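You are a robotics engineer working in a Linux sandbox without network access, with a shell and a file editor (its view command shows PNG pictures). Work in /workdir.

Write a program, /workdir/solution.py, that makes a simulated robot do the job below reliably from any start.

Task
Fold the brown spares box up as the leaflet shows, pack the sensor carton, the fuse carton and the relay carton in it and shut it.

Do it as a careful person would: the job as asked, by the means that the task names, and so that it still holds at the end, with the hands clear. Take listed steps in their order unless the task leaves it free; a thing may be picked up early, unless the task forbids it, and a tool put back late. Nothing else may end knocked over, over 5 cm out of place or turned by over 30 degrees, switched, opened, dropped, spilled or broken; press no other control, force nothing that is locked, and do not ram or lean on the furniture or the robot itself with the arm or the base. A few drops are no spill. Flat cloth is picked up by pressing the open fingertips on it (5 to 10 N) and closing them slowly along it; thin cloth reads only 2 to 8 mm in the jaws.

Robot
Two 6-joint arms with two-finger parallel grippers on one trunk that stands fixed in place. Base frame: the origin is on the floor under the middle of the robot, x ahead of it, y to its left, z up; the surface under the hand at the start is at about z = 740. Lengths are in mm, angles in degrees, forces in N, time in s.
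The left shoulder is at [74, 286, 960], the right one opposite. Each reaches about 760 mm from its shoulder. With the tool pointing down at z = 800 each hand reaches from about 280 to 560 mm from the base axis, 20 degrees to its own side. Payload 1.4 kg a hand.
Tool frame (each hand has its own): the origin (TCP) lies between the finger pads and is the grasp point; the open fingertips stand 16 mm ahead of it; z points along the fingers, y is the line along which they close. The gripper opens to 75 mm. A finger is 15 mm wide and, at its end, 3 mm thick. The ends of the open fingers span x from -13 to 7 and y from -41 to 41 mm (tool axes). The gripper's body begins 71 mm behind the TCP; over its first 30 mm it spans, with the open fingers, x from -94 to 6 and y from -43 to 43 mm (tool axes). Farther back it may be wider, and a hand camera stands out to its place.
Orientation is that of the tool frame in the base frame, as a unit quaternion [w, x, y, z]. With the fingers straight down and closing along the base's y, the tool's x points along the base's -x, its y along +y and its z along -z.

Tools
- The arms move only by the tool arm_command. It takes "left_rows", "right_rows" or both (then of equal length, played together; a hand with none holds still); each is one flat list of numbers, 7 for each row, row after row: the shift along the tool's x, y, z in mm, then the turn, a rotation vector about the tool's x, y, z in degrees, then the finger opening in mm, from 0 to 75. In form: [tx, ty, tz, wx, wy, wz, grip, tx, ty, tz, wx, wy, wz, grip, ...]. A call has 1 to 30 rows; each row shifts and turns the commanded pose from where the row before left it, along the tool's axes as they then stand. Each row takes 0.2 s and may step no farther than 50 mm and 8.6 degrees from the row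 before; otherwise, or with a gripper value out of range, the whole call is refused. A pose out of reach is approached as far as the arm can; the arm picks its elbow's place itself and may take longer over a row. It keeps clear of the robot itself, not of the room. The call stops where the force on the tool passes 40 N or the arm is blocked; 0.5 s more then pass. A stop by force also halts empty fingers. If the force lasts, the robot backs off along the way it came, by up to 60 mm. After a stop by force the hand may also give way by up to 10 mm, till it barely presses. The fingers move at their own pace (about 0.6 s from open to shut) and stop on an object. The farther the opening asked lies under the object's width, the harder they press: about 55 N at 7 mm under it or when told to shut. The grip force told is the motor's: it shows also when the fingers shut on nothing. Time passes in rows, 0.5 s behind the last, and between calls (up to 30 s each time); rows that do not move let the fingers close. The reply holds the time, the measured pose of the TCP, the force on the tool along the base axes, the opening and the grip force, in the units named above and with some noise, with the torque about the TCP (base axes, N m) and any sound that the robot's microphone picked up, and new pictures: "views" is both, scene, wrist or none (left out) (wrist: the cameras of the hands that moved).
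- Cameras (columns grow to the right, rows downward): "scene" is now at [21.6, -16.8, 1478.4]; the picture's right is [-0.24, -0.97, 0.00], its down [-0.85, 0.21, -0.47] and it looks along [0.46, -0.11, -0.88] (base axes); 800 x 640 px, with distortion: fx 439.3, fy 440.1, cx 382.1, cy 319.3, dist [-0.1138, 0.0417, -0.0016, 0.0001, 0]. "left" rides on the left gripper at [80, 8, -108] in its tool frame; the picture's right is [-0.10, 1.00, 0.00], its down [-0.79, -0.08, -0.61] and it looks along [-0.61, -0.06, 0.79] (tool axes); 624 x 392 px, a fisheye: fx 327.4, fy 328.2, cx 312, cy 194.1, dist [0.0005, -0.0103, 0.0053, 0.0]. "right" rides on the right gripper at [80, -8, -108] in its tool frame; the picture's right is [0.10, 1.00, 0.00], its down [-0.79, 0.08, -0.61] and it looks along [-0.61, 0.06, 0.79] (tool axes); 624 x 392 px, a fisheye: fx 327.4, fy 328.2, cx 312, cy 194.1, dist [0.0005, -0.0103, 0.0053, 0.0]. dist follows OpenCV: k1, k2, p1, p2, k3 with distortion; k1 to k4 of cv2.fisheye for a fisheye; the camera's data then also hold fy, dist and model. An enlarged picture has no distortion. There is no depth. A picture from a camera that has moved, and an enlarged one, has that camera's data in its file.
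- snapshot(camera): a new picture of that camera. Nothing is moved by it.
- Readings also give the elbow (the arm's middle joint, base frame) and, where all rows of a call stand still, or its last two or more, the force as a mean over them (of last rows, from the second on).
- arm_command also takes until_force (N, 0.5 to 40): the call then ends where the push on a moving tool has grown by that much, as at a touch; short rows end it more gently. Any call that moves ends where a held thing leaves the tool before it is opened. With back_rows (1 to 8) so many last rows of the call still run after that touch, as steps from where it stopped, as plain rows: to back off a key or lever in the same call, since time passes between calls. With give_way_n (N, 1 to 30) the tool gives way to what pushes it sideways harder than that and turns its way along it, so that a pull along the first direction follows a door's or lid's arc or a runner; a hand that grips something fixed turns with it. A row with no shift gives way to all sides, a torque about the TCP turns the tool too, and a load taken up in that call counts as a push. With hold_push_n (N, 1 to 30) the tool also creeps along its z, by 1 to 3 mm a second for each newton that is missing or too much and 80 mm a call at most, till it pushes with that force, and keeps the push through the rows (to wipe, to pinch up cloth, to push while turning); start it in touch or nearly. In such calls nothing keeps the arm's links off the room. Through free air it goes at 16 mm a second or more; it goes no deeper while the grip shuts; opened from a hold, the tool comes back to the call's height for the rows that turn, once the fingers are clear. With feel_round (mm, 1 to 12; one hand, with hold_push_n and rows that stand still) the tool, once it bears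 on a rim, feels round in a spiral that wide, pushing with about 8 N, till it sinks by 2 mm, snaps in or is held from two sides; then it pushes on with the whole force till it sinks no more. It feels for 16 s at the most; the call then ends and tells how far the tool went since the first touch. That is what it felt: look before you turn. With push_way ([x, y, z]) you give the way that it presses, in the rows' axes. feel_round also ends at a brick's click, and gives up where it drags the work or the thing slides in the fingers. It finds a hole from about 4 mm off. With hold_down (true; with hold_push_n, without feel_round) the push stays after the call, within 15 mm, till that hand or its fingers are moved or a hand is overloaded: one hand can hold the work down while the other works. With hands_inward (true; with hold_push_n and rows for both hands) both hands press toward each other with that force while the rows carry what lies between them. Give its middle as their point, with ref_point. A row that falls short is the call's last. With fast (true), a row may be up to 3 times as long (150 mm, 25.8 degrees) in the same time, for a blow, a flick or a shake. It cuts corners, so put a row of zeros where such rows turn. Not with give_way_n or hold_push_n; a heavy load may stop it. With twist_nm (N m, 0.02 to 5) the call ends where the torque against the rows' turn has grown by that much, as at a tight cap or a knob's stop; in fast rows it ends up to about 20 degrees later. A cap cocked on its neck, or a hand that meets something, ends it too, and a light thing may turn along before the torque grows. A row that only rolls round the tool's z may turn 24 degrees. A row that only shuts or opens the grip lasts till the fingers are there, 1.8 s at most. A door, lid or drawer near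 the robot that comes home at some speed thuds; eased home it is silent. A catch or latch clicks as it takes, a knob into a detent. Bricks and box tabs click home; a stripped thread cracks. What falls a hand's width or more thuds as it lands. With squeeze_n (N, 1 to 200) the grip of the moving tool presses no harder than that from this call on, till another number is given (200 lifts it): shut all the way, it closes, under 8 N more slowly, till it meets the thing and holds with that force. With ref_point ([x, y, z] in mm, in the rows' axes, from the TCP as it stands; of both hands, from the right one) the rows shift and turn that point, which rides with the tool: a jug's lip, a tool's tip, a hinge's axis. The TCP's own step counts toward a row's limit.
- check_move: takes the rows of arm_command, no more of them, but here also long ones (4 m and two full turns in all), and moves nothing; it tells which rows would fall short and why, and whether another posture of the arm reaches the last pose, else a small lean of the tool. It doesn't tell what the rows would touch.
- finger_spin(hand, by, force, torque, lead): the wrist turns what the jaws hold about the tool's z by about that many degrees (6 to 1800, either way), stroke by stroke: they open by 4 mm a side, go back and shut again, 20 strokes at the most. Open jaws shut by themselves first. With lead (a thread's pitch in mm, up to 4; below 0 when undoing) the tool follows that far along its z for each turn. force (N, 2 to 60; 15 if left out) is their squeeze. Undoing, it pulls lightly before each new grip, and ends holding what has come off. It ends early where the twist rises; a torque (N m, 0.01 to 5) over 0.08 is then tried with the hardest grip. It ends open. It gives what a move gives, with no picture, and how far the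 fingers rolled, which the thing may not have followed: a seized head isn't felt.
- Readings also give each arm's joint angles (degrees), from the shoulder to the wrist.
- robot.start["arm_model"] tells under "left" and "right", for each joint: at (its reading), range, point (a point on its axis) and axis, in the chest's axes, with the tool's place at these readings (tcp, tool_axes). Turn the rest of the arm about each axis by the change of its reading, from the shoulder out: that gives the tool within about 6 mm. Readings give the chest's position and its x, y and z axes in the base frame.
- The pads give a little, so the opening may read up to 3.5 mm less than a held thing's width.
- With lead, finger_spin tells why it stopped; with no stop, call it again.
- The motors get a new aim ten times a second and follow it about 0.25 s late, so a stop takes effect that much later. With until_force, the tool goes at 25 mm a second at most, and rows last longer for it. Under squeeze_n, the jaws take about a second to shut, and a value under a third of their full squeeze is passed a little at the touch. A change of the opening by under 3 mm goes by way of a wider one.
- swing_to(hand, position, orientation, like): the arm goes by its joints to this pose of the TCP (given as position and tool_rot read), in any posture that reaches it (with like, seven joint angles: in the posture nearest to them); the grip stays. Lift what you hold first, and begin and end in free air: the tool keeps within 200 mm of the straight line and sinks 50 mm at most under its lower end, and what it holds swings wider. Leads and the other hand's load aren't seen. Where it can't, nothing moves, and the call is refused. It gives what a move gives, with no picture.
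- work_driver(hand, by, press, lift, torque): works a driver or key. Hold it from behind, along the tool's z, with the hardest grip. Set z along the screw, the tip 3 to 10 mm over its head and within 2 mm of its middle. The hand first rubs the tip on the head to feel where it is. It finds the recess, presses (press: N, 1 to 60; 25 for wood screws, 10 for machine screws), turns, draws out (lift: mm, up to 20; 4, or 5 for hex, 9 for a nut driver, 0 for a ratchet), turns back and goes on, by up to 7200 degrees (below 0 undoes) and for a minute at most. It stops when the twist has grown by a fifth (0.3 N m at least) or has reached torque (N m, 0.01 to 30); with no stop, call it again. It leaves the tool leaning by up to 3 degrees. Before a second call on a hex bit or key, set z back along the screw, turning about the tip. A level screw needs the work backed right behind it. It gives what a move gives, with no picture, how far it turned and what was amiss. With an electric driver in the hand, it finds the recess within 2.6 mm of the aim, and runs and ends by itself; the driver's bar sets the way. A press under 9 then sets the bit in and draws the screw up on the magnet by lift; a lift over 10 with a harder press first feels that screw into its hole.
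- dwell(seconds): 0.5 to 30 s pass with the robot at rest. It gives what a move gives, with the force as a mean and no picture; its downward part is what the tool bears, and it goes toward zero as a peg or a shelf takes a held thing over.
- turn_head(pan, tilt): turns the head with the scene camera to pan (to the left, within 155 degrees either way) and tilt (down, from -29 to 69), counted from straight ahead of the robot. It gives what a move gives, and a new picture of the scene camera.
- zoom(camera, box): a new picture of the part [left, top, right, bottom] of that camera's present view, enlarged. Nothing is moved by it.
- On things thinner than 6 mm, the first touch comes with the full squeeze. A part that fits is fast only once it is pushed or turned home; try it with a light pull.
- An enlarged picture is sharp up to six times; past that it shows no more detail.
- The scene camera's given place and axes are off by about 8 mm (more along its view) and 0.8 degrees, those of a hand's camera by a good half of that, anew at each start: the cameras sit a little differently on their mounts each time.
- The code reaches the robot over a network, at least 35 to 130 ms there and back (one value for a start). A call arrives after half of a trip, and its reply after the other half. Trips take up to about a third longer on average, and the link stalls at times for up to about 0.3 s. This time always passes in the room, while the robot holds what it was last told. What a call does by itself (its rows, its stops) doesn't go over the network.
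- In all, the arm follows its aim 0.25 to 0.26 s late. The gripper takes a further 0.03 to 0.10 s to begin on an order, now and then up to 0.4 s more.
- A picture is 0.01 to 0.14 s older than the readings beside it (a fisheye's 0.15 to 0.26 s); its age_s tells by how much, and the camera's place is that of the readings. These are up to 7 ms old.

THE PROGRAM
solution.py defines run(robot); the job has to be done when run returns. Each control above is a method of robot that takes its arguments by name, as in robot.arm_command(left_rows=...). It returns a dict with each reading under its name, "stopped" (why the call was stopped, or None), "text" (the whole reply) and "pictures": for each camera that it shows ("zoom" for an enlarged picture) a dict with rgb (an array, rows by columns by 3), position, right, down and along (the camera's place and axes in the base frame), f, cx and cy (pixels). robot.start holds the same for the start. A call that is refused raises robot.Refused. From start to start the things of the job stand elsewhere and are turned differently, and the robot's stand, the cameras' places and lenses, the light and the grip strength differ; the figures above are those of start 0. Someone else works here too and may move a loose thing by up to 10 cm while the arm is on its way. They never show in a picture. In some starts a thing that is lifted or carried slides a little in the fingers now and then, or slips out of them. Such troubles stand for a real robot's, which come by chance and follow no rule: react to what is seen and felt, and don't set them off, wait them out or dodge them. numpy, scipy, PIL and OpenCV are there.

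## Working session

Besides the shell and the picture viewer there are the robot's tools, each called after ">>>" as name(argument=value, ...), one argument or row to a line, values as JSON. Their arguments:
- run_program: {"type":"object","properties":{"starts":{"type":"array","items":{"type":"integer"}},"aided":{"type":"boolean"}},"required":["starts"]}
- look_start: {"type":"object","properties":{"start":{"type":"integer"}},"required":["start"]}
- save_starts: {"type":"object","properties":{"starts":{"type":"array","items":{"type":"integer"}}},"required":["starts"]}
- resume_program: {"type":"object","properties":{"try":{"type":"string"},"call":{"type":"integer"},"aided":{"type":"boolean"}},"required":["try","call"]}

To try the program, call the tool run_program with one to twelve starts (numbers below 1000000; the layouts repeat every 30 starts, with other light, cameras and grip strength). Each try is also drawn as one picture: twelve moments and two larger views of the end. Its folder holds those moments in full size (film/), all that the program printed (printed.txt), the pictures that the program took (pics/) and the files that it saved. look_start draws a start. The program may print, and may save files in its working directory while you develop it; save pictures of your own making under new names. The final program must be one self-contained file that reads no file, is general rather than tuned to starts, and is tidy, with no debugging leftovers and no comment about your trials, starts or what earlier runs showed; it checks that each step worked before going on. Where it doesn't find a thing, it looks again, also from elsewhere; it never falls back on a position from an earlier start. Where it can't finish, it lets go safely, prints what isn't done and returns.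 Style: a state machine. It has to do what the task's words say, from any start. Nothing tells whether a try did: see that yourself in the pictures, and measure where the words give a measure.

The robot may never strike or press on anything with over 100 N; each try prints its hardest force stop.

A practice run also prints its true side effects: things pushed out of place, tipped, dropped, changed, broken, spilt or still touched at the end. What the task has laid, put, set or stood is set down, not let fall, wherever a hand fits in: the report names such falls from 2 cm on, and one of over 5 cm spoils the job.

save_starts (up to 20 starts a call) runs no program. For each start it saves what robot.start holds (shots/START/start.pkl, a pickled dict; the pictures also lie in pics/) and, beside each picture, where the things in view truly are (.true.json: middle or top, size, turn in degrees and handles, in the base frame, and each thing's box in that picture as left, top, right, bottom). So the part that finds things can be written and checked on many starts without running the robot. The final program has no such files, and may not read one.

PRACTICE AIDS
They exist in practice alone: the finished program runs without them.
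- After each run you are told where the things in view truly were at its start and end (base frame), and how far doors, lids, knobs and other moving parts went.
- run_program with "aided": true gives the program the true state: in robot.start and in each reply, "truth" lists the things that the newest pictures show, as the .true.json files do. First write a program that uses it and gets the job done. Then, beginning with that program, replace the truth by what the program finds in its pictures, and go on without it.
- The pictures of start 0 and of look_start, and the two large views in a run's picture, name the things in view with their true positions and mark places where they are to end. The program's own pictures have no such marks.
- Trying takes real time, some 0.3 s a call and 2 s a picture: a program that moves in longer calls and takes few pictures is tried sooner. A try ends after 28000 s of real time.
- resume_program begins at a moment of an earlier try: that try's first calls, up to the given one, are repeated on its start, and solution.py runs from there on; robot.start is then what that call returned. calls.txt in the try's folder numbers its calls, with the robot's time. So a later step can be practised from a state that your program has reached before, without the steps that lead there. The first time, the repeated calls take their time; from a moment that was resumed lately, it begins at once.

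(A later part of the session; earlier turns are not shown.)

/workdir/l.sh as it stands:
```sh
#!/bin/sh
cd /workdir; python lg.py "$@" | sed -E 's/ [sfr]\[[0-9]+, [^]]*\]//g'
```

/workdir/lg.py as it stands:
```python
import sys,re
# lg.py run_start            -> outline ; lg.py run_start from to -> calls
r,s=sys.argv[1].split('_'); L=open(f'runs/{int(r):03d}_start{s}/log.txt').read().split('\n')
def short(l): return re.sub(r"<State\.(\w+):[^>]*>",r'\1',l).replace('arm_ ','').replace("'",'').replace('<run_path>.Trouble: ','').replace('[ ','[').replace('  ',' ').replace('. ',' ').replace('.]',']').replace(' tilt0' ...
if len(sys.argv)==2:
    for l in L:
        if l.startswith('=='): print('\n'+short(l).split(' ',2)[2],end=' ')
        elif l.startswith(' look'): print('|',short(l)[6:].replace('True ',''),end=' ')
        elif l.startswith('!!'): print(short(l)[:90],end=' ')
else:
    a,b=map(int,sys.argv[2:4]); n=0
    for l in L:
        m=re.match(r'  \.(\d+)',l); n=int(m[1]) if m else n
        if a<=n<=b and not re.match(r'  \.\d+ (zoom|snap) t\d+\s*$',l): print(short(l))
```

View /workdir/runs/093_start61/film.png

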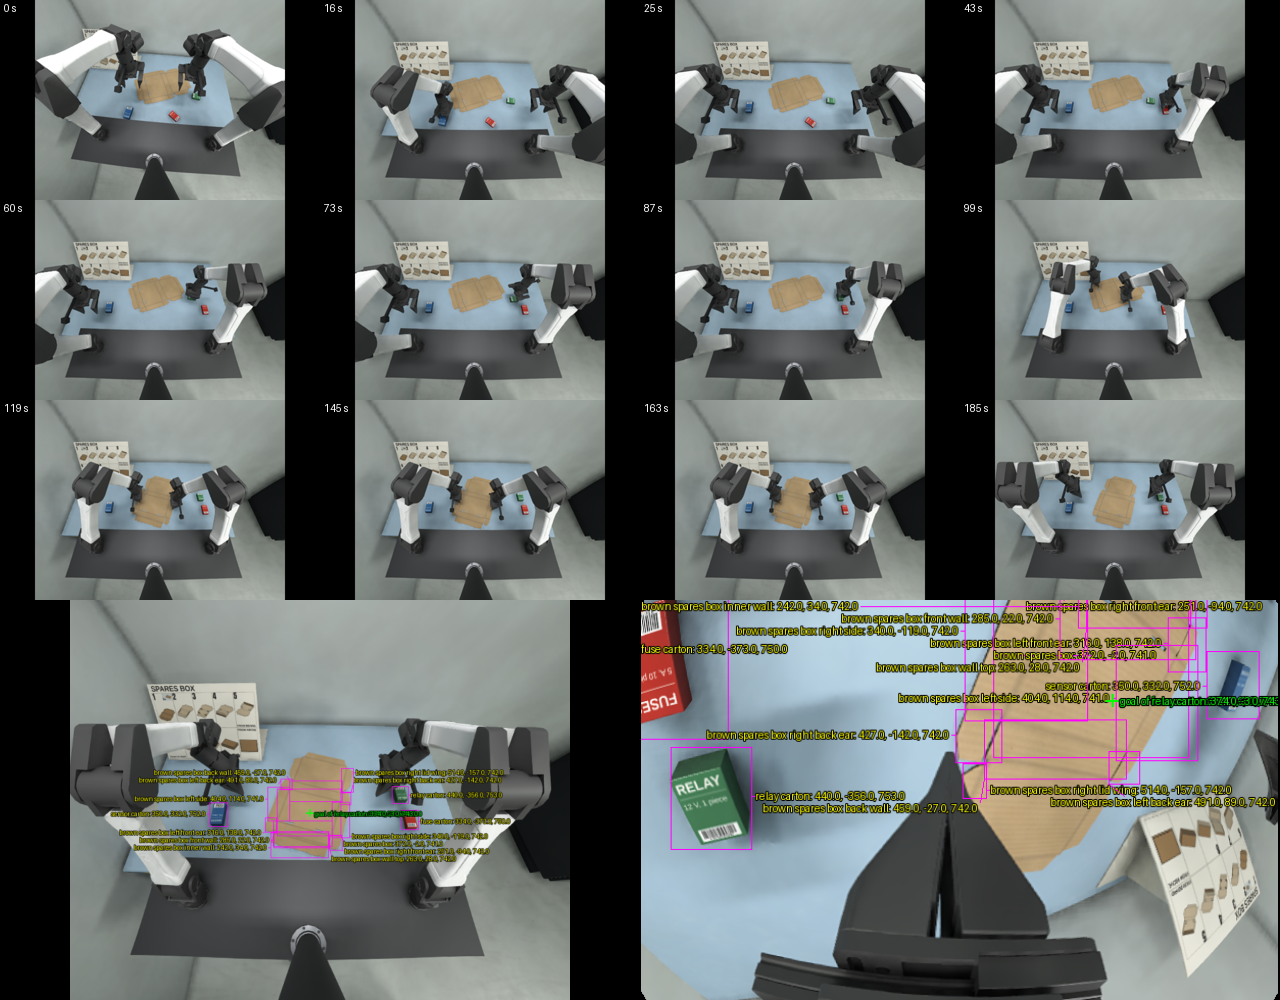

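```bash
cd /workdir && python lg.py 93_66 223 262; cat runs/093_start66/printed.txt; cat runs/093_start61/printed.txt; ls runs/093_start66 | grep -v pkl; grep -h " g[0-9]*/0 " runs/093_start*/log.txt | grep -E " g(3[5-9]|4[0-6])/0 " | grep -E " [sfr]\[" | cut -c1-200
```

```text
 .223 t670 l[-185 -19 86] e[6 3 -2] F[0 -1 -1] g30/0 s[391, 120, 752, -2, 0] box[383 -15 -1]
 .224 t672 r[85 -35 190] e[2 -1 -4] F[1 -5 -2] g0/44 l[-264 -21 188] e[-1 4 -6] F[0 -1 -3] g30/0 
 look True 0.98 [388 -9  0] [5 6 2] BW=39/39
== PACK (pack, sensor) 3 t672 ck223
 .227 t676 l[-132 8 65] e[2 -1 0] F[0 1 2] g75/0 
 .228 t678 l[-134 5 40] e[0 0 0] F[1 0 4] g75/0 
 .229 t687 l[-130 5 2] e[3 0 3] F[0 1 6] g47/44 s[391, 119, 752, -3, 0] box[381 -6 -3]
 .230 t688 l[-130 5 37] e[3 0 -3] F[-1 -1 -3] g47/44 s[391, 118, 786, -3, 1] box[380 -7 -3]
 .231 t692 l[-57 -2 4] e[0 -2 6] F[-1 0 6] g47/44 s[383, 46, 752, 0, 1] box[379 -79  0]
 .232 t694 l[-56 0 87] e[1 0 -3] F[-1 -1 -3] g55/0 s[383, 46, 752, 0, 0] box[379 -81  0]
 .233 t697 r[173 -19 187] e[0 3 -3] F[-1 -2 2] g0/45 l[-174 -16 187] e[0 2 -2] F[0 0 -2] g55/0 
 look True 0.98 [386 -75  1] [6 6 1]
== PACK (carry, PACK) 3 t697 ck232
 .235 t699 r[223 -58 199] e[-1 2 -1] F[-1 2 -1] g0/44 
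 .236 t703 l[-101 -18 25] e[0 -3 7] F[0 1 5] g2/58 s[386, 50, 752, 2, 1] box[384 -78  0]
 .237 t706 l[-169 -11 88] e[7 2 0] F[0 -2 -2] g30/0 s[394, 120, 752, -4, 0] box[386 -15 -1]
 .238 t708 r[98 -21 187] e[1 1 -2] F[1 -5 -1] g0/45 l[-249 -14 183] e[-1 2 -6] F[0 -1 -3] g30/0 
 look True 0.98 [390 -9  0] [4 6 1] BW=38/39
== PACK (pack, sensor) 4 t708 ck237
 .241 t712 l[-133 7 65] e[2 -3 0] F[-1 -1 1] g75/0 
 .242 t714 l[-134 2 40] e[1 -4 0] F[-2 -1 2] g75/0 
 .243 t722 l[-129 4 3] e[4 -1 4] F[1 2 7] g47/44 s[394, 117, 752, -5, 0] box[380 -7 -5] tilt1
 .244 t723 l[-130 2 37] e[3 -3 -3] F[-1 0 -3] g47/44 s[392, 118, 786, -5, 1] box[378 -6 -5] tilt1
 .245 t727 l[-56 -3 4] e[1 -3 6] F[0 0 7] g47/44 s[385, 45, 753, -1, 1] box[382 -80 -1]
 .246 t730 l[-55 1 88] e[2 1 -2] F[-1 0 -2] g55/0 s[385, 45, 752, -1, 0] box[382 -80  0]
 .247 t732 r[174 -21 186] e[1 -1 -2] F[0 -6 -2] g0/45 l[-174 -18 185] e[-1 2 -3] F[-1 0 -3] g55/0 
 look True 0.98 [388 -74  1] [6 6 1]
== PACK (carry, PACK) 4 t732 ck246
 .249 t734 r[225 -60 200] e[0 1 0] F[0 4 1] g0/45 
 .250 t738 l[-101 -18 25] e[0 -3 7] F[1 1 6] g2/58 BW=38 s[388, 49, 752, 0, 1] box[385 -78  0] tilt1
 .251 t741 l[-169 -14 90] e[7 1 2] F[0 -1 -2] g30/0 L=3 s[395, 123, 752, -4, 0] box[387 -12 -1]
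 .252 t743 r[101 -22 186] e[2 1 -2] F[0 -4 0] g0/45 l[-250 -15 186] e[-3 4 -2] F[0 -2 -3] g30/0 
 look True 0.98 [392 -6  0] [6 6 1] BW=38/38
== PACK (pack, sensor) 5 t743 ck251
 .255 t747 l[-133 5 65] e[2 -3 0] F[0 1 1] g75/0 
 .256 t749 l[-133 3 41] e[1 -2 1] F[0 1 2] g75/0 
 .257 t758 l[-130 3 2] e[3 -1 3] F[0 0 5] g47/44 s[395, 121, 752, -3, 0] box[385 -4 -3] tilt1
 .258 t759 l[-131 2 37] e[1 -1 -3] F[-1 -1 -2] g47/44 s[395, 122, 786, -3, 1] box[385 -3 -3]
 .259 t762 l[-57 -3 4] e[0 -3 6] F[-1 0 5] g47/44 s[388, 48, 753, -1, 1] box[384 -77 -1]
 .260 t765 l[-54 1 88] e[3 1 -2] F[-1 0 -2] g55/0 s[388, 48, 752, -1, 0] box[384 -78  0]
 .261 t767 r[173 -21 186] e[0 -1 -2] F[-1 -6 -1] g0/44 l[-174 -17 185] e[-1 2 -3] F[0 -1 -3] g55/0 
 look True 0.98 [390 -72  0] [6 6 0]
== PACK (carry, PACK) 5 t767 ck260

Trouble while packing the cartons: the fingers missed the sensor carton
Not done: packing the cartons; shutting the lid
PACK t767 {'clear': 2, '(carry, <State.PACK: packing the cartons>)': 6, '(pack, sensor)': 6}
Trouble while making room for the work: stopped in row 4 (right hand): the held thing left the tool; the commanded pose is now the measured one
Not done: laying the blank in front of the robot; measuring the hands against the blank; creasing the sides; raising the sides; folding the ears in; creasing the front wall; raising the front wall and rolling it over the ears; locking the tabs; creasing the back wall; folding the lid's wings; folding the lid's flap; raising the back wall and the lid; packing the cartons; shutting the lid
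PLACE t185 {'clear': 4, 'slide': 11}
calls.txt
film
film.png
log.txt
pics
printed.txt
solution.py
  .139 arm_ t454 r[ 67 180 11] e[-6 -4 0] F[ 7 -4 25] g46/0 RLW=108
  .175 arm_ t560 r[ 21 213 10] e[ 5 -5 -1] F[ 0 6 21] g45/0 LF=111
  .228 arm_ t724 r[ 5 14 65] e[ 5 -3 -3] F[-1 0 2] g0/41 l[ 2 -54 83] e[ 2 -1 3] F[0 0 4] g42/0 LBE=90 L=66
  .229 arm_ t726 r[ 7 137 69] e[ 1 -3 -1] F[ 0 0 -2] g0/41 l[ 1 -54 82] e[ 1 -1 1] F[0 0 4] g42/0 
  .230 arm_ t729 r[ 7 71 -3] e[ 1 1 -3] F[ 2 3 23] g0/41 l[ 1 -54 81] e[1 0 1] F[0 0 4] g42/0 
  .244 arm_ t764 r[ 36 152 111] e[5 0 1] F[0 0 2] g0/41 l[ 9 -156 107] e[ 0 -5 -3] F[-5 1 -1] g40/0 BW=87
  .118 arm_ t372 r[ 70 178 12] e[-3 -7 1] F[ 7 -3 25] g46/0 RLW=112
  .154 arm_ t478 r[ 22 216 12] e[ 6 -1 1] F[ 0 6 21] g45/0 LF=109
  .206 arm_ t633 r[ 5 16 66] e[ 5 -1 -2] F[0 0 2] g0/43 l[ 1 -54 78] e[ 1 -1 -3] F[-1 -1 3] g42/0 L=70 s[445, -18, 755, -86, 0]
  .207 arm_ t635 r[ 8 138 72] e[ 2 -2 2] F[ 0 -1 -3] g0/44 l[ 1 -54 77] e[ 1 -1 -4] F[-1 0 2] g42/0 
  .208 arm_ t637 r[10 74 -2] e[ 4 4 -2] F[ 1 3 24] g0/43 l[ 1 -54 76] e[ 1 0 -4] F[0 0 2] g42/0 
  .221 arm_ t668 r[ 34 150 112] e[5 0 2] F[0 1 2] g0/43 l[ 11 -154 104] e[-1 -5 -6] F[-6 1 0] g40/0 
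  .149 arm_ t476 r[ 68 180 12] e[-5 -5 1] F[ 5 -3 26] g46/0 RLW=112
  .184 arm_ t582 r[ 21 215 11] e[ 5 -4 -1] F[ 1 6 22] g46/0 LF=106
  .185 arm_ t583 r[ 21 214 11] e[ 5 -3 -1] F[ 1 6 23] g44/0 LF=109
  .237 arm_ t744 r[ 4 15 63] e[ 4 -2 -5] F[0 1 2] g0/42 l[ 5 -54 80] e[ 5 -1 -1] F[0 0 3] g42/0 L=68 box[379 -13 -85] tilt0
  .238 arm_ t746 r[ 9 138 67] e[ 3 -2 -3] F[ 1 0 -3] g0/42 l[ 5 -54 78] e[ 5 -1 -3] F[ 2 -1 3] g42/0 box[380 -13 -85] tilt0
  .239 arm_ t748 r[ 8 73 -2] e[ 2 3 -2] F[ 1 3 24] g0/42 l[ 4 -54 77] e[ 4 -1 -3] F[ 0 -1 4] g42/0 
  .247 arm_ t770 l[ 4 -52 61] e[ 4 -1 0] F[0 0 4] g40/0 r[317, -3, 756, -84, 0]
  .252 arm_ t781 r[ 39 155 109] e[ 5 2 -1] F[-1 1 2] g0/42 l[ 7 -159 105] e[ 2 -5 -5] F[-5 1 0] g40/0 
  .22 arm_ t60 r[156 282 42] e[-8 3 2] F[ 1 0 -1] g42/0 r[420, -277, 788, 81, 4]
  .23 arm_ t61 r[157 283 42] e[ 3 -73 44] F[-2 0 -1] g35/0 !stopped in row 4 (right hand): the held thing left the tool; the commanded pose is now the measured one r[422, -305, 753, -85, 0]
  .172 arm_ t539 r[ 16 217 11] e[ 0 -2 -1] F[ 0 5 23] g46/0 LF=103
  .173 arm_ t540 r[ 16 216 11] e[ 0 -1 -1] F[ 0 5 22] g44/0 LF=107
  .216 arm_ t652 l[-137 3 39] e[ 3 3 -1] F[-1 0 -2] g45/0 s[397, 119, 790, -2, 1]
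  .135 arm_ t437 r[ 67 179 10] e[-6 -6 -1] F[ 5 -3 25] g46/0 RLW=109
  .171 arm_ t543 r[ 22 213 11] e[ 7 -5 0] F[ 1 6 21] g45/0 LF=114
  .223 arm_ t702 r[ 6 15 66] e[ 6 -2 -2] F[ 0 -1 1] g0/46 l[ 2 -52 83] e[2 2 2] F[-1 -1 4] g42/0 L=66 s[443, -13, 755, -86, 0] box[389 -17 -86] tilt0
  .224 arm_ t704 r[ 8 138 70] e[ 2 -2 0] F[ 1 0 -3] g0/45 l[ 2 -51 82] e[2 2 1] F[0 1 4] g42/0 
  .225 arm_ t707 r[ 9 73 -3] e[ 3 3 -3] F[ 1 3 23] g0/45 l[ 2 -51 81] e[2 2 0] F[-1 0 4] g42/0 s[443, -12, 755, -86, 0]
  .241 arm_ t745 r[ 31 151 111] e[5 2 1] F[0 0 2] g0/45 l[ 13 -151 109] e[-1 -3 -1] F[-5 0 0] g40/0 RBE=87 BW=50 L=47 s[435, 37, 755, -86, 0] f[379, 36, 753, -86, 0] r[323, 30, 756, -86, 0] box[381  3
  .251 arm_ t781 r[ 3 17 64] e[ 3 0 -4] F[0 0 2] g0/45 l[ 3 -52 81] e[3 2 1] F[0 1 3] g42/0 f[391, -11, 753, -89, 0]
  .252 arm_ t783 r[ 7 137 70] e[ 1 -3 0] F[ 1 0 -3] g0/45 l[ 3 -51 81] e[3 2 0] F[-1 -1 3] g42/0 L=76
  .253 arm_ t786 r[ 8 74 -3] e[ 2 4 -3] F[ 1 3 23] g0/45 l[ 3 -51 80] e[ 3 2 -1] F[ 1 -1 4] g42/0 s[447, -11, 755, -89, 0] f[390, -9, 753, -89, 0] r[334, -13, 756, -88, 0] box[393 -12 -89] tilt0
  .267 arm_ t821 r[ 25 147 111] e[5 1 1] F[0 1 2] g0/46 l[ 21 -148 107] e[ 1 -5 -3] F[-6 0 0] g40/0 
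  .141 arm_ t455 r[ 70 181 10] e[-3 -4 -1] F[ 7 -4 24] g46/0 RLW=107
  .177 arm_ t559 r[ 19 215 10] e[ 3 -3 -1] F[ 0 5 22] g44/0 LF=109
  .229 arm_ t715 r[ 4 15 62] e[ 4 -2 -6] F[-1 0 2] g0/34 l[ 2 -54 80] e[ 2 -1 0] F[ 0 -1 3] g42/0 L=67
  .230 arm_ t717 r[ 8 137 66] e[ 2 -3 -4] F[ 0 0 -3] g0/34 l[ 1 -53 79] e[ 1 0 -2] F[-1 0 2] g42/0 
  .231 arm_ t720 r[ 7 73 -4] e[ 1 3 -4] F[ 0 2 24] g0/34 l[ 1 -53 78] e[ 1 0 -2] F[-1 0 3] g42/0 
  .246 arm_ t754 r[ 33 152 108] e[ 4 2 -2] F[-1 0 1] g0/34 l[ 9 -154 106] e[-2 -4 -4] F[-6 2 0] g40/0 
  .133 arm_ t411 r[ 65 180 11] e[-8 -5 0] F[ 8 -3 24] g46/0 RLW=116
  .169 arm_ t516 r[ 21 210 11] e[ 5 -7 0] F[-1 5 20] g45/0 LF=115
  .221 arm_ t672 r[ 5 14 66] e[ 5 -3 -2] F[-1 0 2] g0/40 l[ 0 -51 84] e[0 2 3] F[-1 -1 3] g42/0 L=66
  .222 arm_ t674 r[ 7 138 71] e[ 1 -2 1] F[ 1 0 -3] g0/40 l[ 0 -51 83] e[0 2 3] F[0 1 3] g42/0 
  .223 arm_ t677 r[ 6 70 -3] e[ 0 0 -3] F[ 1 4 23] g0/40 l[ -1 -51 83] e[-1 3 2] F[ 0 -1 2] g42/0 box[367 -20 -87] tilt0
  .235 arm_ t716 r[ 3 15 64] e[ 3 -2 -4] F[0 0 2] g0/40 l[ 1 -52 82] e[1 1 2] F[0 0 2] g42/0 
  .236 arm_ t718 r[ 6 135 71] e[ 0 -5 1] F[ 0 0 -2] g0/40 l[ 0 -51 81] e[0 2 1] F[-1 0 3] g42/0 
  .237 arm_ t720 r[ 5 66 2] e[-1 -4 2] F[0 0 0] g0/0 l[ 1 -55 81] e[ 1 -1 0] F[0 0 2] g42/0 !stopped in row 11 (right hand): the force on the tool passed its limit at 40 N (the readings are from after
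  .255 arm_ t775 r[ 2 20 61] e[ 2 3 -7] F[0 0 2] g0/43 l[ 0 -50 80] e[ 0 4 -1] F[-1 0 2] g42/0 
  .256 arm_ t777 r[ 5 140 71] e[-1 0 1] F[ 1 1 -2] g0/43 l[ -1 -49 80] e[-1 5 -1] F[ 0 -1 2] g42/0 
  .257 arm_ t780 r[ 7 76 -3] e[ 1 6 -3] F[ 0 3 23] g0/43 l[ -2 -48 79] e[-2 5 -2] F[-1 -1 3] g42/0 
  .269 arm_ t818 r[ 2 21 60] e[ 2 4 -8] F[1 0 3] g0/43 l[ 1 -50 79] e[ 1 3 -1] F[-1 1 3] g42/0 f[375, -5, 753, -90, 0] box[377   0 -91] tilt0
  .270 arm_ t820 r[ 6 140 69] e[ 0 0 -1] F[ 1 0 -3] g0/44 l[ 0 -50 79] e[ 0 3 -2] F[-1 0 2] g42/0 
  .271 arm_ t823 r[ 8 75 -3] e[ 2 5 -3] F[ 2 4 24] g0/42 l[ 0 -50 79] e[ 0 4 -2] F[0 0 2] g42/0 
  .288 arm_ t878 r[ 1 20 61] e[ 1 3 -7] F[0 0 4] g0/43 l[ 1 -50 81] e[1 3 0] F[-1 1 3] g42/0 
  .289 arm_ t880 r[ 5 140 70] e[-1 0 0] F[ 0 -1 -2] g0/43 l[ 0 -49 80] e[ 0 4 -1] F[-2 1 2] g42/0 
  .290 arm_ t883 r[ 6 75 -3] e[ 0 5 -3] F[ 1 2 23] g0/43 l[ 0 -49 80] e[ 0 4 -1] F[ 0 -1 3] g42/0 
  .291 arm_ t888 r[ 6 73 -2] e[ 0 3 -2] F[ 1 9 22] g0/43 l[ 0 30 81] e[ 0 65 20] F[-6 4 -1] g42/0 RBE=89 BW=67 L=55 LF=81 s[432, -24, 755, 89, 0] f[374, -19, 753, -90, 0] r[316, -17, 756, -89, 0] box[
  .306 arm_ t937 r[ 1 19 63] e[ 1 2 -5] F[-1 0 3] g0/40 l[ 3 -52 68] e[ 3 1 -13] F[-1 -1 3] g42/0 BW=85 L=82 s[429, -37, 755, 89, 0]
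  .307 arm_ t939 r[ 4 138 71] e[-2 -2 1] F[ 0 0 -3] g0/40 l[ 3 -52 67] e[ 3 1 -13] F[0 0 3] g42/0 
  .308 arm_ t942 r[ 6 74 -3] e[ 0 4 -3] F[ 0 2 22] g0/40 l[ 2 -52 67] e[ 2 1 -14] F[-1 0 3] g42/0 s[429, -36, 755, 89, 0] f[370, -31, 753, -90, 0] r[312, -30, 756, -88, 0] box[371 -22 -91] tilt0
  .320 arm_ t972 r[ 21 148 111] e[3 2 1] F[0 1 1] g0/40 l[ 25 -150 95] e[ 3 -6 -15] F[-5 0 -1] g40/0 
  .174 arm_ t536 r[ 20 212 9] e[ 5 -6 -2] F[ 0 6 21] g44/0 LF=114
  .226 arm_ t693 r[ 5 15 65] e[ 5 -2 -3] F[-1 0 3] g0/39 l[ 2 -53 82] e[2 1 2] F[0 0 4] g42/0 L=67
  .227 arm_ t695 r[ 6 137 71] e[ 0 -3 1] F[ 1 0 -3] g0/39 l[ 2 -52 81] e[2 1 0] F[0 0 3] g42/0 
  .228 arm_ t698 r[ 9 72 -4] e[ 3 2 -4] F[ 1 2 22] g0/38 l[ 1 -52 80] e[1 1 0] F[0 1 3] g42/0 
  .243 arm_ t731 r[ 33 151 112] e[6 1 2] F[-1 0 2] g0/38 l[ 13 -154 107] e[ 1 -6 -3] F[-5 1 0] g40/0 
  .178 arm_ t544 r[ 16 211 11] e[ 0 -7 -1] F[ 1 4 21] g44/0 LF=119
  .230 arm_ t697 r[ 1 13 65] e[ 1 -4 -3] F[0 0 4] g0/39 l[ 1 -55 83] e[ 1 -1 2] F[0 0 4] g42/0 L=67
  .231 arm_ t699 r[ 3 136 67] e[-3 -4 -3] F[ 0 -1 -3] g0/39 l[ 1 -54 82] e[ 1 -1 1] F[0 0 4] g42/0 
  .232 arm_ t702 r[ 3 70 -3] e[-3 0 -3] F[ 0 2 23] g0/38 l[ 1 -54 81] e[ 1 -1 1] F[0 0 3] g42/0 f[387, -17, 753, -87, 0]
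  .246 arm_ t736 r[ 28 150 109] e[-1 0 -1] F[0 0 2] g0/39 l[ 11 -154 107] e[ 0 -5 -3] F[-5 0 -1] g40/0 
  .142 arm_ t457 r[ 68 182 14] e[-4 -3 2] F[ 7 -3 26] g46/0 RLW=111
  .177 arm_ t561 r[ 19 215 13] e[ 3 -4 2] F[ 0 7 22] g46/0 LF=105 box[384 105 -91] tilt13
  .178 arm_ t563 r[ 19 214 13] e[ 3 -4 1] F[ 1 7 22] g44/0 LF=109
  .202 arm_ t626 r[193 -14 222] e[1 1 2] F[-1 3 1] g40/0 l[-360 42 112] e[-1 4 2] F[ 2 -1 -2] g75/0 
  .203 arm_ t628 r[176 -14 197] e[1 1 0] F[2 0 2] g40/0 l[-176 -24 196] e[-2 1 -1] F[0 6 1] g75/0 
  .193 arm_ t600 r[ 23 213 11] e[ 7 -5 0] F[ 1 6 22] g46/0 LF=107
  .194 arm_ t601 r[ 23 213 11] e[ 7 -5 0] F[ 1 6 21] g44/0 LF=110
  .246 arm_ t757 r[ 3 15 66] e[ 3 -2 -2] F[0 0 2] g0/39 l[ 3 -54 82] e[ 3 -1 2] F[ 1 -1 3] g42/0 L=66
  .247 arm_ t759 r[ 7 136 71] e[ 1 -4 1] F[ 1 1 -3] g0/39 l[ 2 -53 82] e[2 0 1] F[0 0 2] g42/0 
  .248 arm_ t762 r[ 8 72 -2] e[ 2 2 -2] F[ 1 3 22] g0/38 l[ 2 -53 81] e[2 0 1] F[-1 -1 3] g42/0 
  .260 arm_ t800 r[ 3 16 65] e[ 3 -1 -3] F[ 0 -1 4] g0/39 l[ 2 -53 81] e[2 0 1] F[0 0 2] g42/0 L=75 r[325, -4, 756, -86, 0]
  .261 arm_ t802 r[ 8 138 70] e[ 2 -2 0] F[ 0 -1 -3] g0/39 l[ 1 -53 81] e[1 0 0] F[0 0 2] g42/0 
  .262 arm_ t805 r[ 8 73 -3] e[ 2 3 -3] F[ 2 4 23] g0/39 l[ 2 -53 80] e[ 2 1 -1] F[-1 -1 3] g42/0 s[442, 1, 755, -86, 0] r[325, -3, 756, -86, 0]
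  .279 arm_ t858 r[ 1 16 64] e[ 1 -1 -4] F[0 0 3] g0/42 l[ 2 -53 81] e[2 0 1] F[0 0 2] g42/0 
  .280 arm_ t860 r[ 7 137 70] e[ 1 -3 0] F[ 1 0 -3] g0/42 l[ 2 -52 81] e[2 1 0] F[ 0 -1 3] g42/0 
  .281 arm_ t863 r[10 73 -3] e[ 4 3 -3] F[ 1 2 24] g0/42 l[ 2 -52 81] e[2 1 0] F[1 0 2] g42/0 s[452, -24, 755, -90, 0] f[393, -21, 753, 89, 0] r[335, -18, 756, -90, 0] box[394 -18 -91] tilt0
  .298 arm_ t918 r[ 1 16 64] e[ 1 -1 -4] F[ 0 -1 3] g0/42 l[ 2 -53 80] e[ 2 1 -1] F[0 0 2] g42/0 
  .299 arm_ t920 r[ 6 136 70] e[ 0 -4 0] F[ 0 0 -3] g0/42 l[ 1 -52 79] e[ 1 1 -2] F[0 0 3] g42/0 
  .300 arm_ t923 r[ 6 73 -3] e[ 0 3 -3] F[ 2 4 24] g0/42 l[ 1 -52 79] e[ 1 1 -2] F[-1 1 2] g42/0 s[449, -29, 755, -90, 0] f[390, -26, 753, 89, 0] r[332, -23, 756, -90, 0] box[392 -20 -91] tilt0
  .319 arm_ t980 r[ 2 16 62] e[ 2 -1 -6] F[-1 1 3] g0/42 l[ 3 -51 79] e[ 3 2 -1] F[0 0 3] g42/0 
  .320 arm_ t982 r[ 9 136 67] e[ 3 -4 -3] F[ 0 0 -3] g0/42 l[ 2 -50 79] e[ 2 3 -2] F[1 1 3] g42/0 
  .321 arm_ t985 r[ 8 72 -3] e[ 2 2 -3] F[ 2 4 25] g0/42 l[ 2 -50 78] e[ 2 3 -2] F[0 0 1] g42/0 s[449, -24, 755, -89, 0] f[390, -21, 753, -90, 0] r[332, -18, 756, -90, 0] box[392 -16 -91] tilt0
  .330 arm_ t1014 r[ 2 15 62] e[ 2 -2 -6] F[0 1 3] g0/42 l[ 3 -53 79] e[ 3 0 -2] F[1 0 2] g42/0 
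  .331 arm_ t1017 r[ 8 135 67] e[ 2 -5 -3] F[ 0 0 -3] g0/41 l[ 1 -52 78] e[ 1 1 -3] F[-1 0 2] g42/0 f[389, 3, 753, -90, 0]
  .332 arm_ t1020 r[ 7 72 -2] e[ 1 2 -2] F[-1 5 24] g0/41 l[ 1 -52 78] e[ 1 1 -3] F[0 0 3] g42/0 s[448, 2, 755, -89, 0] f[389, 4, 753, -90, 0] r[331, 8, 756, -89, 0] box[391  11 -90] tilt0
```

View /workdir/runs/093_start66/film.png

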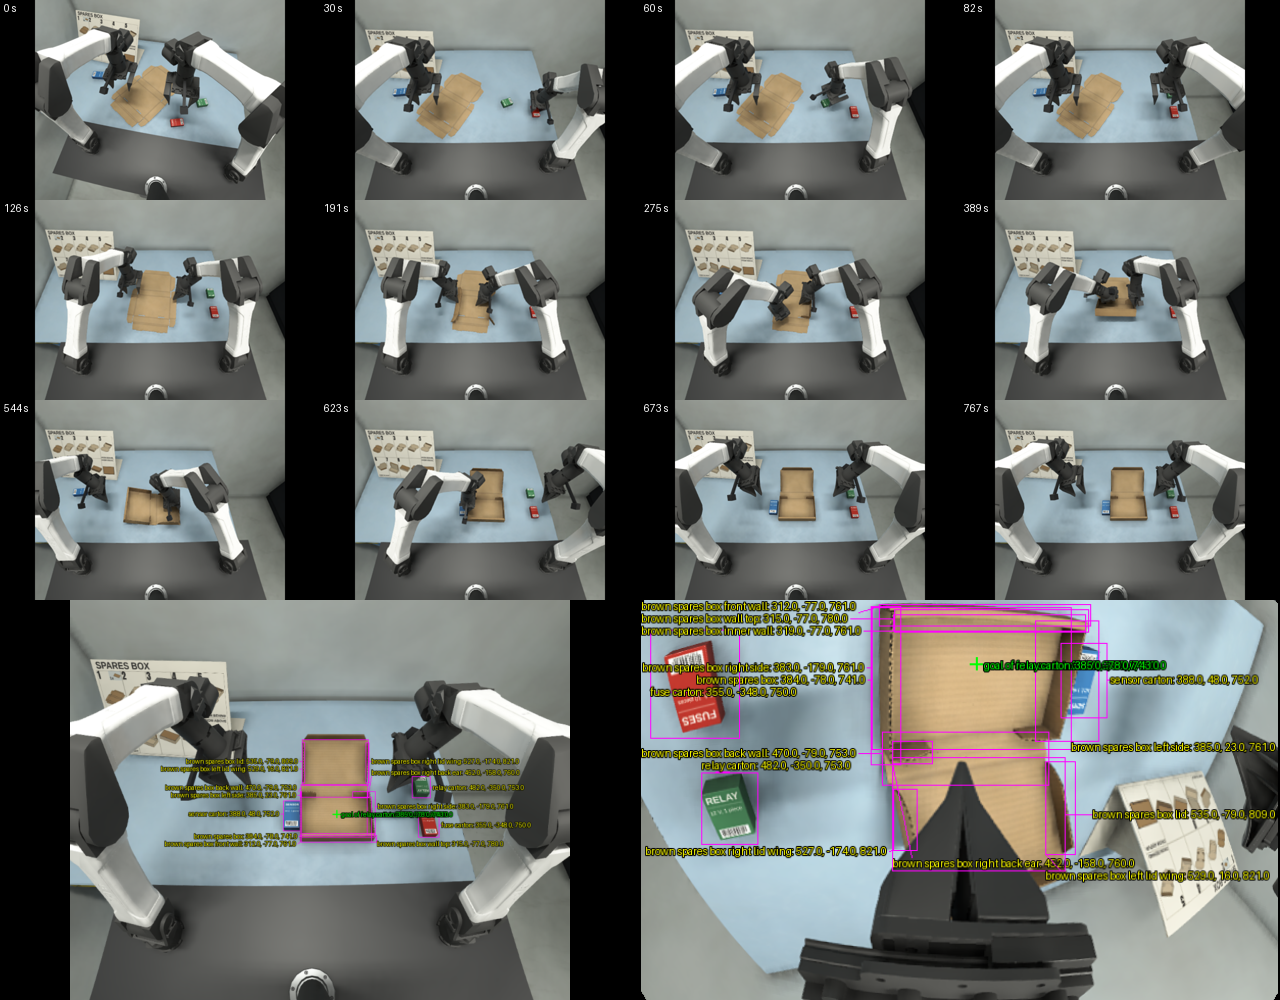

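```bash
cd /workdir && cat tu.py | head -40; python lg.py 93_79 192 198; ls runs/093_start79/pics | tail -8; grep -B3 "not under" runs/093_start{60,72,73,81}/log.txt | grep arm_ | cut -c1-170
```

```text
import pickle,json,time,sys,glob
for f in('p1','p2','p3'): exec(open('/workdir/'+f+'.py').read())
np.set_printoptions(precision=1,suppress=True,linewidth=200)
def load(f):
    c=json.load(open(f[:-4]+'.json')); c={k:(np.array(v) if isinstance(v,list) else v) for k,v in c.items()}; c['rgb']=cv2.imread(f)[:,:,::-1].copy(); return c
KEYS={'FW':'front','WT':'top','IW':'inner','BW':'back','L':'lid','LF':'flap'}
for n,s in(('R',1),('L',-1)): KEYS.update({n+'S':('side',s),n+'FE':('ear',s,-1),n+'BE':('ear',s,1),n+'LW':('wing',s)})
SHORT={v:k for k,v in KEYS.items()}
def true_box(T):
    b=Box.flat()
    for t in T:
        n=t['name'].replace('brown spares box','').strip()
        if n=='': b=b.moved([*t['centre'][:2],t['yaw']+90])
        elif 'now' in t: b[KEYS[''.join(w[0] for w in n.split()).upper()]]=t['now']
    return b
def draw(v,b,col=(255,0,0),im=None):
    im=np.uint8(v.lens['rgb']).copy() if im is None else im
    for s in b.solids(): cv2.polylines(im,[np.int32(v.project(s[1::2])*16)],True,col,1,cv2.LINE_AA,4)
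    return im
 .192 t608 l[17 6 88] e[-6 2 0] F[0 -1 -2] g30/0 box[376  6 -2]
 .193 t610 r[27 280 196] e[0 1 -2] F[5 1 -2] g0/44 l[22 -69 196] e[-7 -2 -1] F[-1 -1 -2] g30/0 
 look True 0.98 [386  5 -2] [10 -1 0] BW=44/44
== PACK (pack, sensor) 0 t610 ck192
 .196 t615 l[-356 47 66] e[-1 3 1] F[0 0 2] g75/0 
!! TROUBLE the sensor carton is not under the hand
 .197 t617 r[196 -15 220] e[1 1 0] F[0 4 2] g20/0 l[-360 43 112] e[0 4 2] F[0 0 -1] g75/0 
== PACK (trouble, PACK) 0 t617 ck192
 .198 t620 r[175 -14 197] e[0 2 0] F[1 0 2] g20/0 l[-175 -23 196] e[-1 1 -1] F[-1 5 2] g75/0 
261_zoom.json
261_zoom.png
262_scene.json
262_scene.png
263_left.json
263_left.png
266_zoom.json
266_zoom.png
runs/093_start60/log.txt-  .11 arm_ t34 r[ 183 -162 65] e[-1 -1 0] F[0 0 2] g75/0 r[227, -164, 753, 83, 0]
runs/093_start72/log.txt-  .3 arm_ t9 r[219 72 68] e[-3 2 3] F[-1 2 2] g75/0 f[368, -99, 750, -42, 0]
runs/093_start73/log.txt-  .19 arm_ t48 r[238 207 66] e[-1 -1 1] F[ 1 -1 2] g75/0 r[441, -328, 753, 53, 0]
runs/093_start81/log.txt-  .3 arm_ t9 r[-219 159 64] e[ 0 -1 -1] F[-1 -1 3] g75/0 f[339, -214, 750, -28, 0]
```

```bash
cd /workdir && for s in 60 72 73 81; do echo $s; ls runs/093_start$s/pics | grep png | head -24 | tr '\n' ' '; echo; done; cat mont.py
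```

```text
60
000_left.png 000_right.png 000_scene.png 002_scene.png 003_right.png 005_right.png 013_scene.png 014_right.png 019_scene.png 020_right.png 022_right.png 027_scene.png 028_right.png 030_right.png 039_scene.png 040_left.png 040_right.png 041_scene.png 042_left.png 043_left.png 052_scene.png 053_left.png 053_right.png 054_scene.png 
72
000_left.png 000_right.png 000_scene.png 002_scene.png 003_right.png 008_scene.png 009_right.png 010_right.png 019_scene.png 020_right.png 022_right.png 028_scene.png 029_right.png 031_right.png 040_scene.png 047_zoom.png 048_left.png 048_right.png 049_left.png 049_right.png 052_zoom.png 058_zoom.png 062_zoom.png 066_zoom.png 
73
000_left.png 000_right.png 000_scene.png 002_scene.png 003_right.png 004_right.png 013_scene.png 014_left.png 015_left.png 023_scene.png 024_right.png 028_scene.png 029_right.png 030_right.png 039_scene.png 040_left.png 040_right.png 041_scene.png 048_zoom.png 049_left.png 049_right.png 050_left.png 050_right.png 053_zoom.png 
81
000_left.png 000_right.png 000_scene.png 002_scene.png 003_right.png 007_scene.png 008_right.png 009_right.png 018_scene.png 019_left.png 020_left.png 029_scene.png 030_right.png 032_right.png 038_scene.png 039_right.png 041_right.png 050_scene.png 057_zoom.png 064_zoom.png 070_zoom.png 076_zoom.png 077_left.png 077_right.png 
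import sys,glob
from PIL import Image,ImageDraw
# mont.py out cols width files...
out,cols,w=sys.argv[1],int(sys.argv[2]),int(sys.argv[3]); fs=sys.argv[4:]
ims=[Image.open(f).convert('RGB') for f in fs]; ims=[i.resize((w,int(i.height*w/i.width)),Image.LANCZOS) for i in ims]
rows=[ims[i:i+cols] for i in range(0,len(ims),cols)]; H=[max(i.height for i in r) for r in rows]
M=Image.new('RGB',(w*cols,sum(H))); d=ImageDraw.Draw(M)
for k,i in enumerate(ims):
    x,y=w*(k%cols),sum(H[:k//cols]); M.paste(i,(x,y)); d.text((x+3,y+3),fs[k].replace('runs/','').replace('/pics','')[:-4],fill=(255,255,0))
M.save('pics/'+out+'.png')
```

```bash
cd /workdir && python mont.py a 3 420 runs/093_start79/pics/263_left.png runs/093_start60/pics/014_right.png runs/093_start72/pics/003_right.png runs/093_start73/pics/024_right.png runs/093_start81/pics/003_right.png runs/093_start79/pics/262_scene.png
```

```text
(no output)
```

View /workdir/pics/a.png

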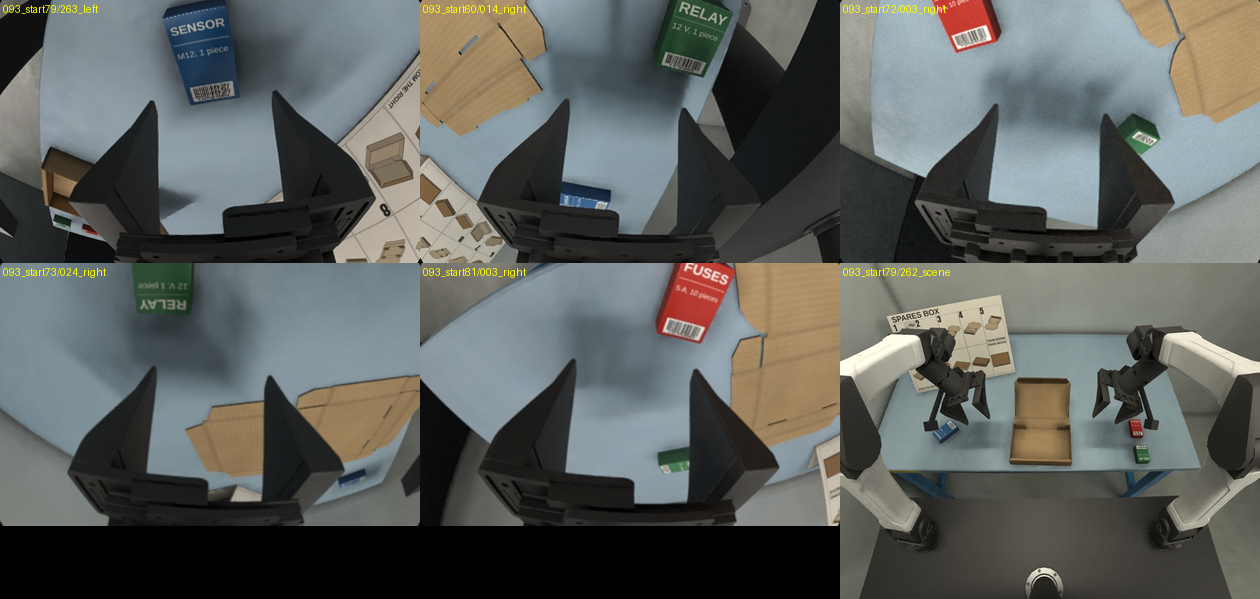

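```bash
cd /workdir && python lg.py 93_81 | tail -22 | cut -c1-150; echo; ./l.sh 93_81 243 270
```

```text
(carry, FOLD_FLAP) 0 t552 ck178 | 0.98 [393 109 -90] [2 4 0] BW=13/14 
flap 0 t567 ck181 | 0.98 [393 106 -90] [2 4 0] BW=13/14 LF=46/46 
overfold flap 0 t592 ck189 | 0.98 [393 107 -90] [2 4 0] BW=13/13 LF=62/63 
raise lid 0 t609 ck198 | 0.98 [393 106 -90] [2 4 0] BW=42/45 L=8/4 
(carry, PACK) 0 t633 ck205 | 0.98 [387  4 -1] [3 4 0] BW=42/44 
(pack, sensor) 0 t649 ck208 | 0.98 [388  4 -1] [3 4 -0] 
(pack, fuse) 0 t670 ck217 | 0.98 [388  4 -1] [3 4 -0] 
(pack, relay) 0 t692 ck226 | 0.98 [388  4 -1] [3 4 -0] 
(carry, SHUT) 0 t715 ck237 | 0.98 [388 -24 -86] [2 4 0] BW=40/43 
shut 0 t734 ck240 | 0.98 [386  5 -87] [2 4 0] BW=52/52 L=47/48 LF=72/72 
shut 1 t780 ck254 | 0.98 [386 26 -87] [2 4 1] BW=50/51 L=49/48 LF=66/74 
(carry, SHUT) 1 t823 ck268 | 0.96 [397 -15 -90] [3 3 0] BW=50/51 
shut 2 t839 ck273 | 0.98 [399 15 -91] [2 4 0] BW=51/51 L=48/48 LF=63/74 
(carry, SHUT) 2 t883 ck287 | 0.96 [394 -18 -91] [2 4 0] BW=50/50 
shut 3 t898 ck292 | 0.98 [397 20 -92] [2 4 0] BW=52/51 L=48/48 LF=60/83 
(carry, SHUT) 3 t945 ck308 | 0.97 [394 -14 -90] [2 4 0] BW=50/50 
shut 4 t960 ck313 !! TROUBLE a hand fell short of its way 
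(trouble, SHUT) 0 t992 ck313 | 0.98 [394 14 -90] [2 4 0] BW=52/51 L=46/48 LF=72/83 
shut 5 t994 ck324 !! TROUBLE a hand fell short of its way 
(trouble, SHUT) 1 t1027 ck324 | 0.98 [392 40 -89] [2 4 1] BW=51/51 L=47/48 LF=71/83 
(carry, SHUT) 4 t1029 ck335 | 0.98 [394 -16 -90] [2 4 -0] BW=51/50 
shut 6 t1045 ck340 

 .243 t741 r[1 229 160] e[1 -1 1] F[-6 -1 0] g0/39 l[2 -77 -4] e[2 -1 -4] F[1 -4 16] g0/42 
 .244 t747 r[3 24 112] e[3 7 44] F[-4 -2 1] g0/39 l[2 -77 -4] e[2 -1 -4] F[1 -3 16] g0/41 L=34 BW=91 box[386 -24 -87]
 .245 t752 r[2 15 70] e[2 -2 2] F[0 1 4] g0/40 l[2 -77 -4] e[2 -1 -4] F[1 -4 16] g0/42 LBE=90 L=60
 .246 t757 r[3 15 66] e[3 -2 -2] F[0 0 2] g0/39 l[3 -54 82] e[3 -1 2] F[1 -1 3] g42/0 L=66
 .247 t759 r[7 136 71] e[1 -4 1] F[1 1 -3] g0/39 l[2 -53 82] e[2 0 1] F[0 0 2] g42/0 
 .248 t762 r[8 72 -2] e[2 2 -2] F[1 3 22] g0/38 l[2 -53 81] e[2 0 1] F[-1 -1 3] g42/0 
 .249 t766 r[9 71 -2] e[3 1 -2] F[0 8 22] g0/39 l[1 -23 66] e[1 12 5] F[-6 -1 2] g42/3 RBE=90 L=76 BW=84 LF=120 box[386 -26 -86]
 .250 t768 r[8 71 -2] e[2 1 -2] F[-1 8 21] g0/39 l[1 -25 55] e[1 12 7] F[-5 -2 2] g42/3 L=81
 .251 t770 r[8 71 -2] e[2 1 -2] F[0 8 22] g0/39 l[2 -25 52] e[2 12 7] F[-5 -3 2] g42/3 
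 .252 t774 r[8 72 -3] e[2 2 -3] F[-2 2 22] g0/39 l[2 -56 47] e[2 2 0] F[5 -4 2] g66/2 BW=86 LF=90 box[384  0 -87]
 .253 t776 r[2 119 60] e[-4 -1 0] F[0 -1 -2] g0/39 l[2 -56 47] e[2 2 0] F[5 -4 1] g66/1 
 .254 t778 l[-5 -53 196] e[-5 5 -1] F[-1 -1 0] g66/0 LBE=88 L=48 BW=52 LF=72 box[384  1 -87]
 .255 t780 r[26 169 215] e[-4 0 0] F[1 -1 -2] g0/39 l[9 -155 214] e[-1 -1 -1] F[-5 2 1] g66/0 
 look True 0.98 [386  5 -87] [2 4 0] BW=52/52 L=47/48 LF=72/72
== SHUT shut 1 t780 ck254
 .257 t787 r[0 109 200] e[0 -3 4] F[-2 -2 3] g0/39 l[3 -76 -4] e[3 0 -4] F[1 -3 17] g0/41 
 .258 t794 r[2 15 70] e[2 -2 2] F[0 0 4] g0/39 l[3 -76 -4] e[3 0 -4] F[1 -3 16] g0/42 L=72 BW=83
 .259 t795 r[2 16 66] e[2 -1 -2] F[0 1 3] g0/39 l[3 -76 -4] e[3 0 -4] F[0 -4 17] g0/42 
 .260 t800 r[3 16 65] e[3 -1 -3] F[0 -1 4] g0/39 l[2 -53 81] e[2 0 1] F[0 0 2] g42/0 L=75
 .261 t802 r[8 138 70] e[2 -2 0] F[0 -1 -3] g0/39 l[1 -53 81] e[1 0 0] F[0 0 2] g42/0 
 .262 t805 r[8 73 -3] e[2 3 -3] F[2 4 23] g0/39 l[2 -53 80] e[2 1 -1] F[-1 -1 3] g42/0
 .263 t810 r[9 72 -2] e[3 2 -2] F[2 9 23] g0/39 l[1 -18 68] e[1 17 7] F[-6 -2 2] g42/3 LF=125
 .264 t812 r[9 72 -2] e[3 2 -2] F[2 10 23] g0/39 l[1 -21 56] e[1 16 9] F[-4 -3 2] g42/3 L=80
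 .265 t813 r[9 72 -2] e[3 2 -2] F[2 10 23] g0/39 l[1 -21 53] e[1 16 9] F[-5 -3 2] g42/3 
 .266 t817 r[9 73 -2] e[3 3 -2] F[0 5 24] g0/39 l[-2 -49 50] e[-2 9 5] F[5 -3 3] g67/3 L=77 BW=88 LF=91 box[384 20 -88]
 .267 t819 r[5 121 58] e[-1 1 -2] F[1 -1 -2] g0/39 l[-1 -50 50] e[-1 8 4] F[4 -2 3] g67/2 
 .268 t821 l[-4 -53 195] e[-4 5 0] F[0 0 -2] g66/0 L=48 BW=51 LF=74 box[384 22 -88]
 .269 t823 r[28 170 210] e[-2 1 0] F[0 -1 -2] g0/39 l[11 -151 209] e[-1 -2 -1] F[-5 1 1] g66/0 
 look True 0.98 [386 26 -87] [2 4 1] BW=50/51 L=49/48 LF=66/74
== SHUT (carry, SHUT) 1 t823 ck268
```

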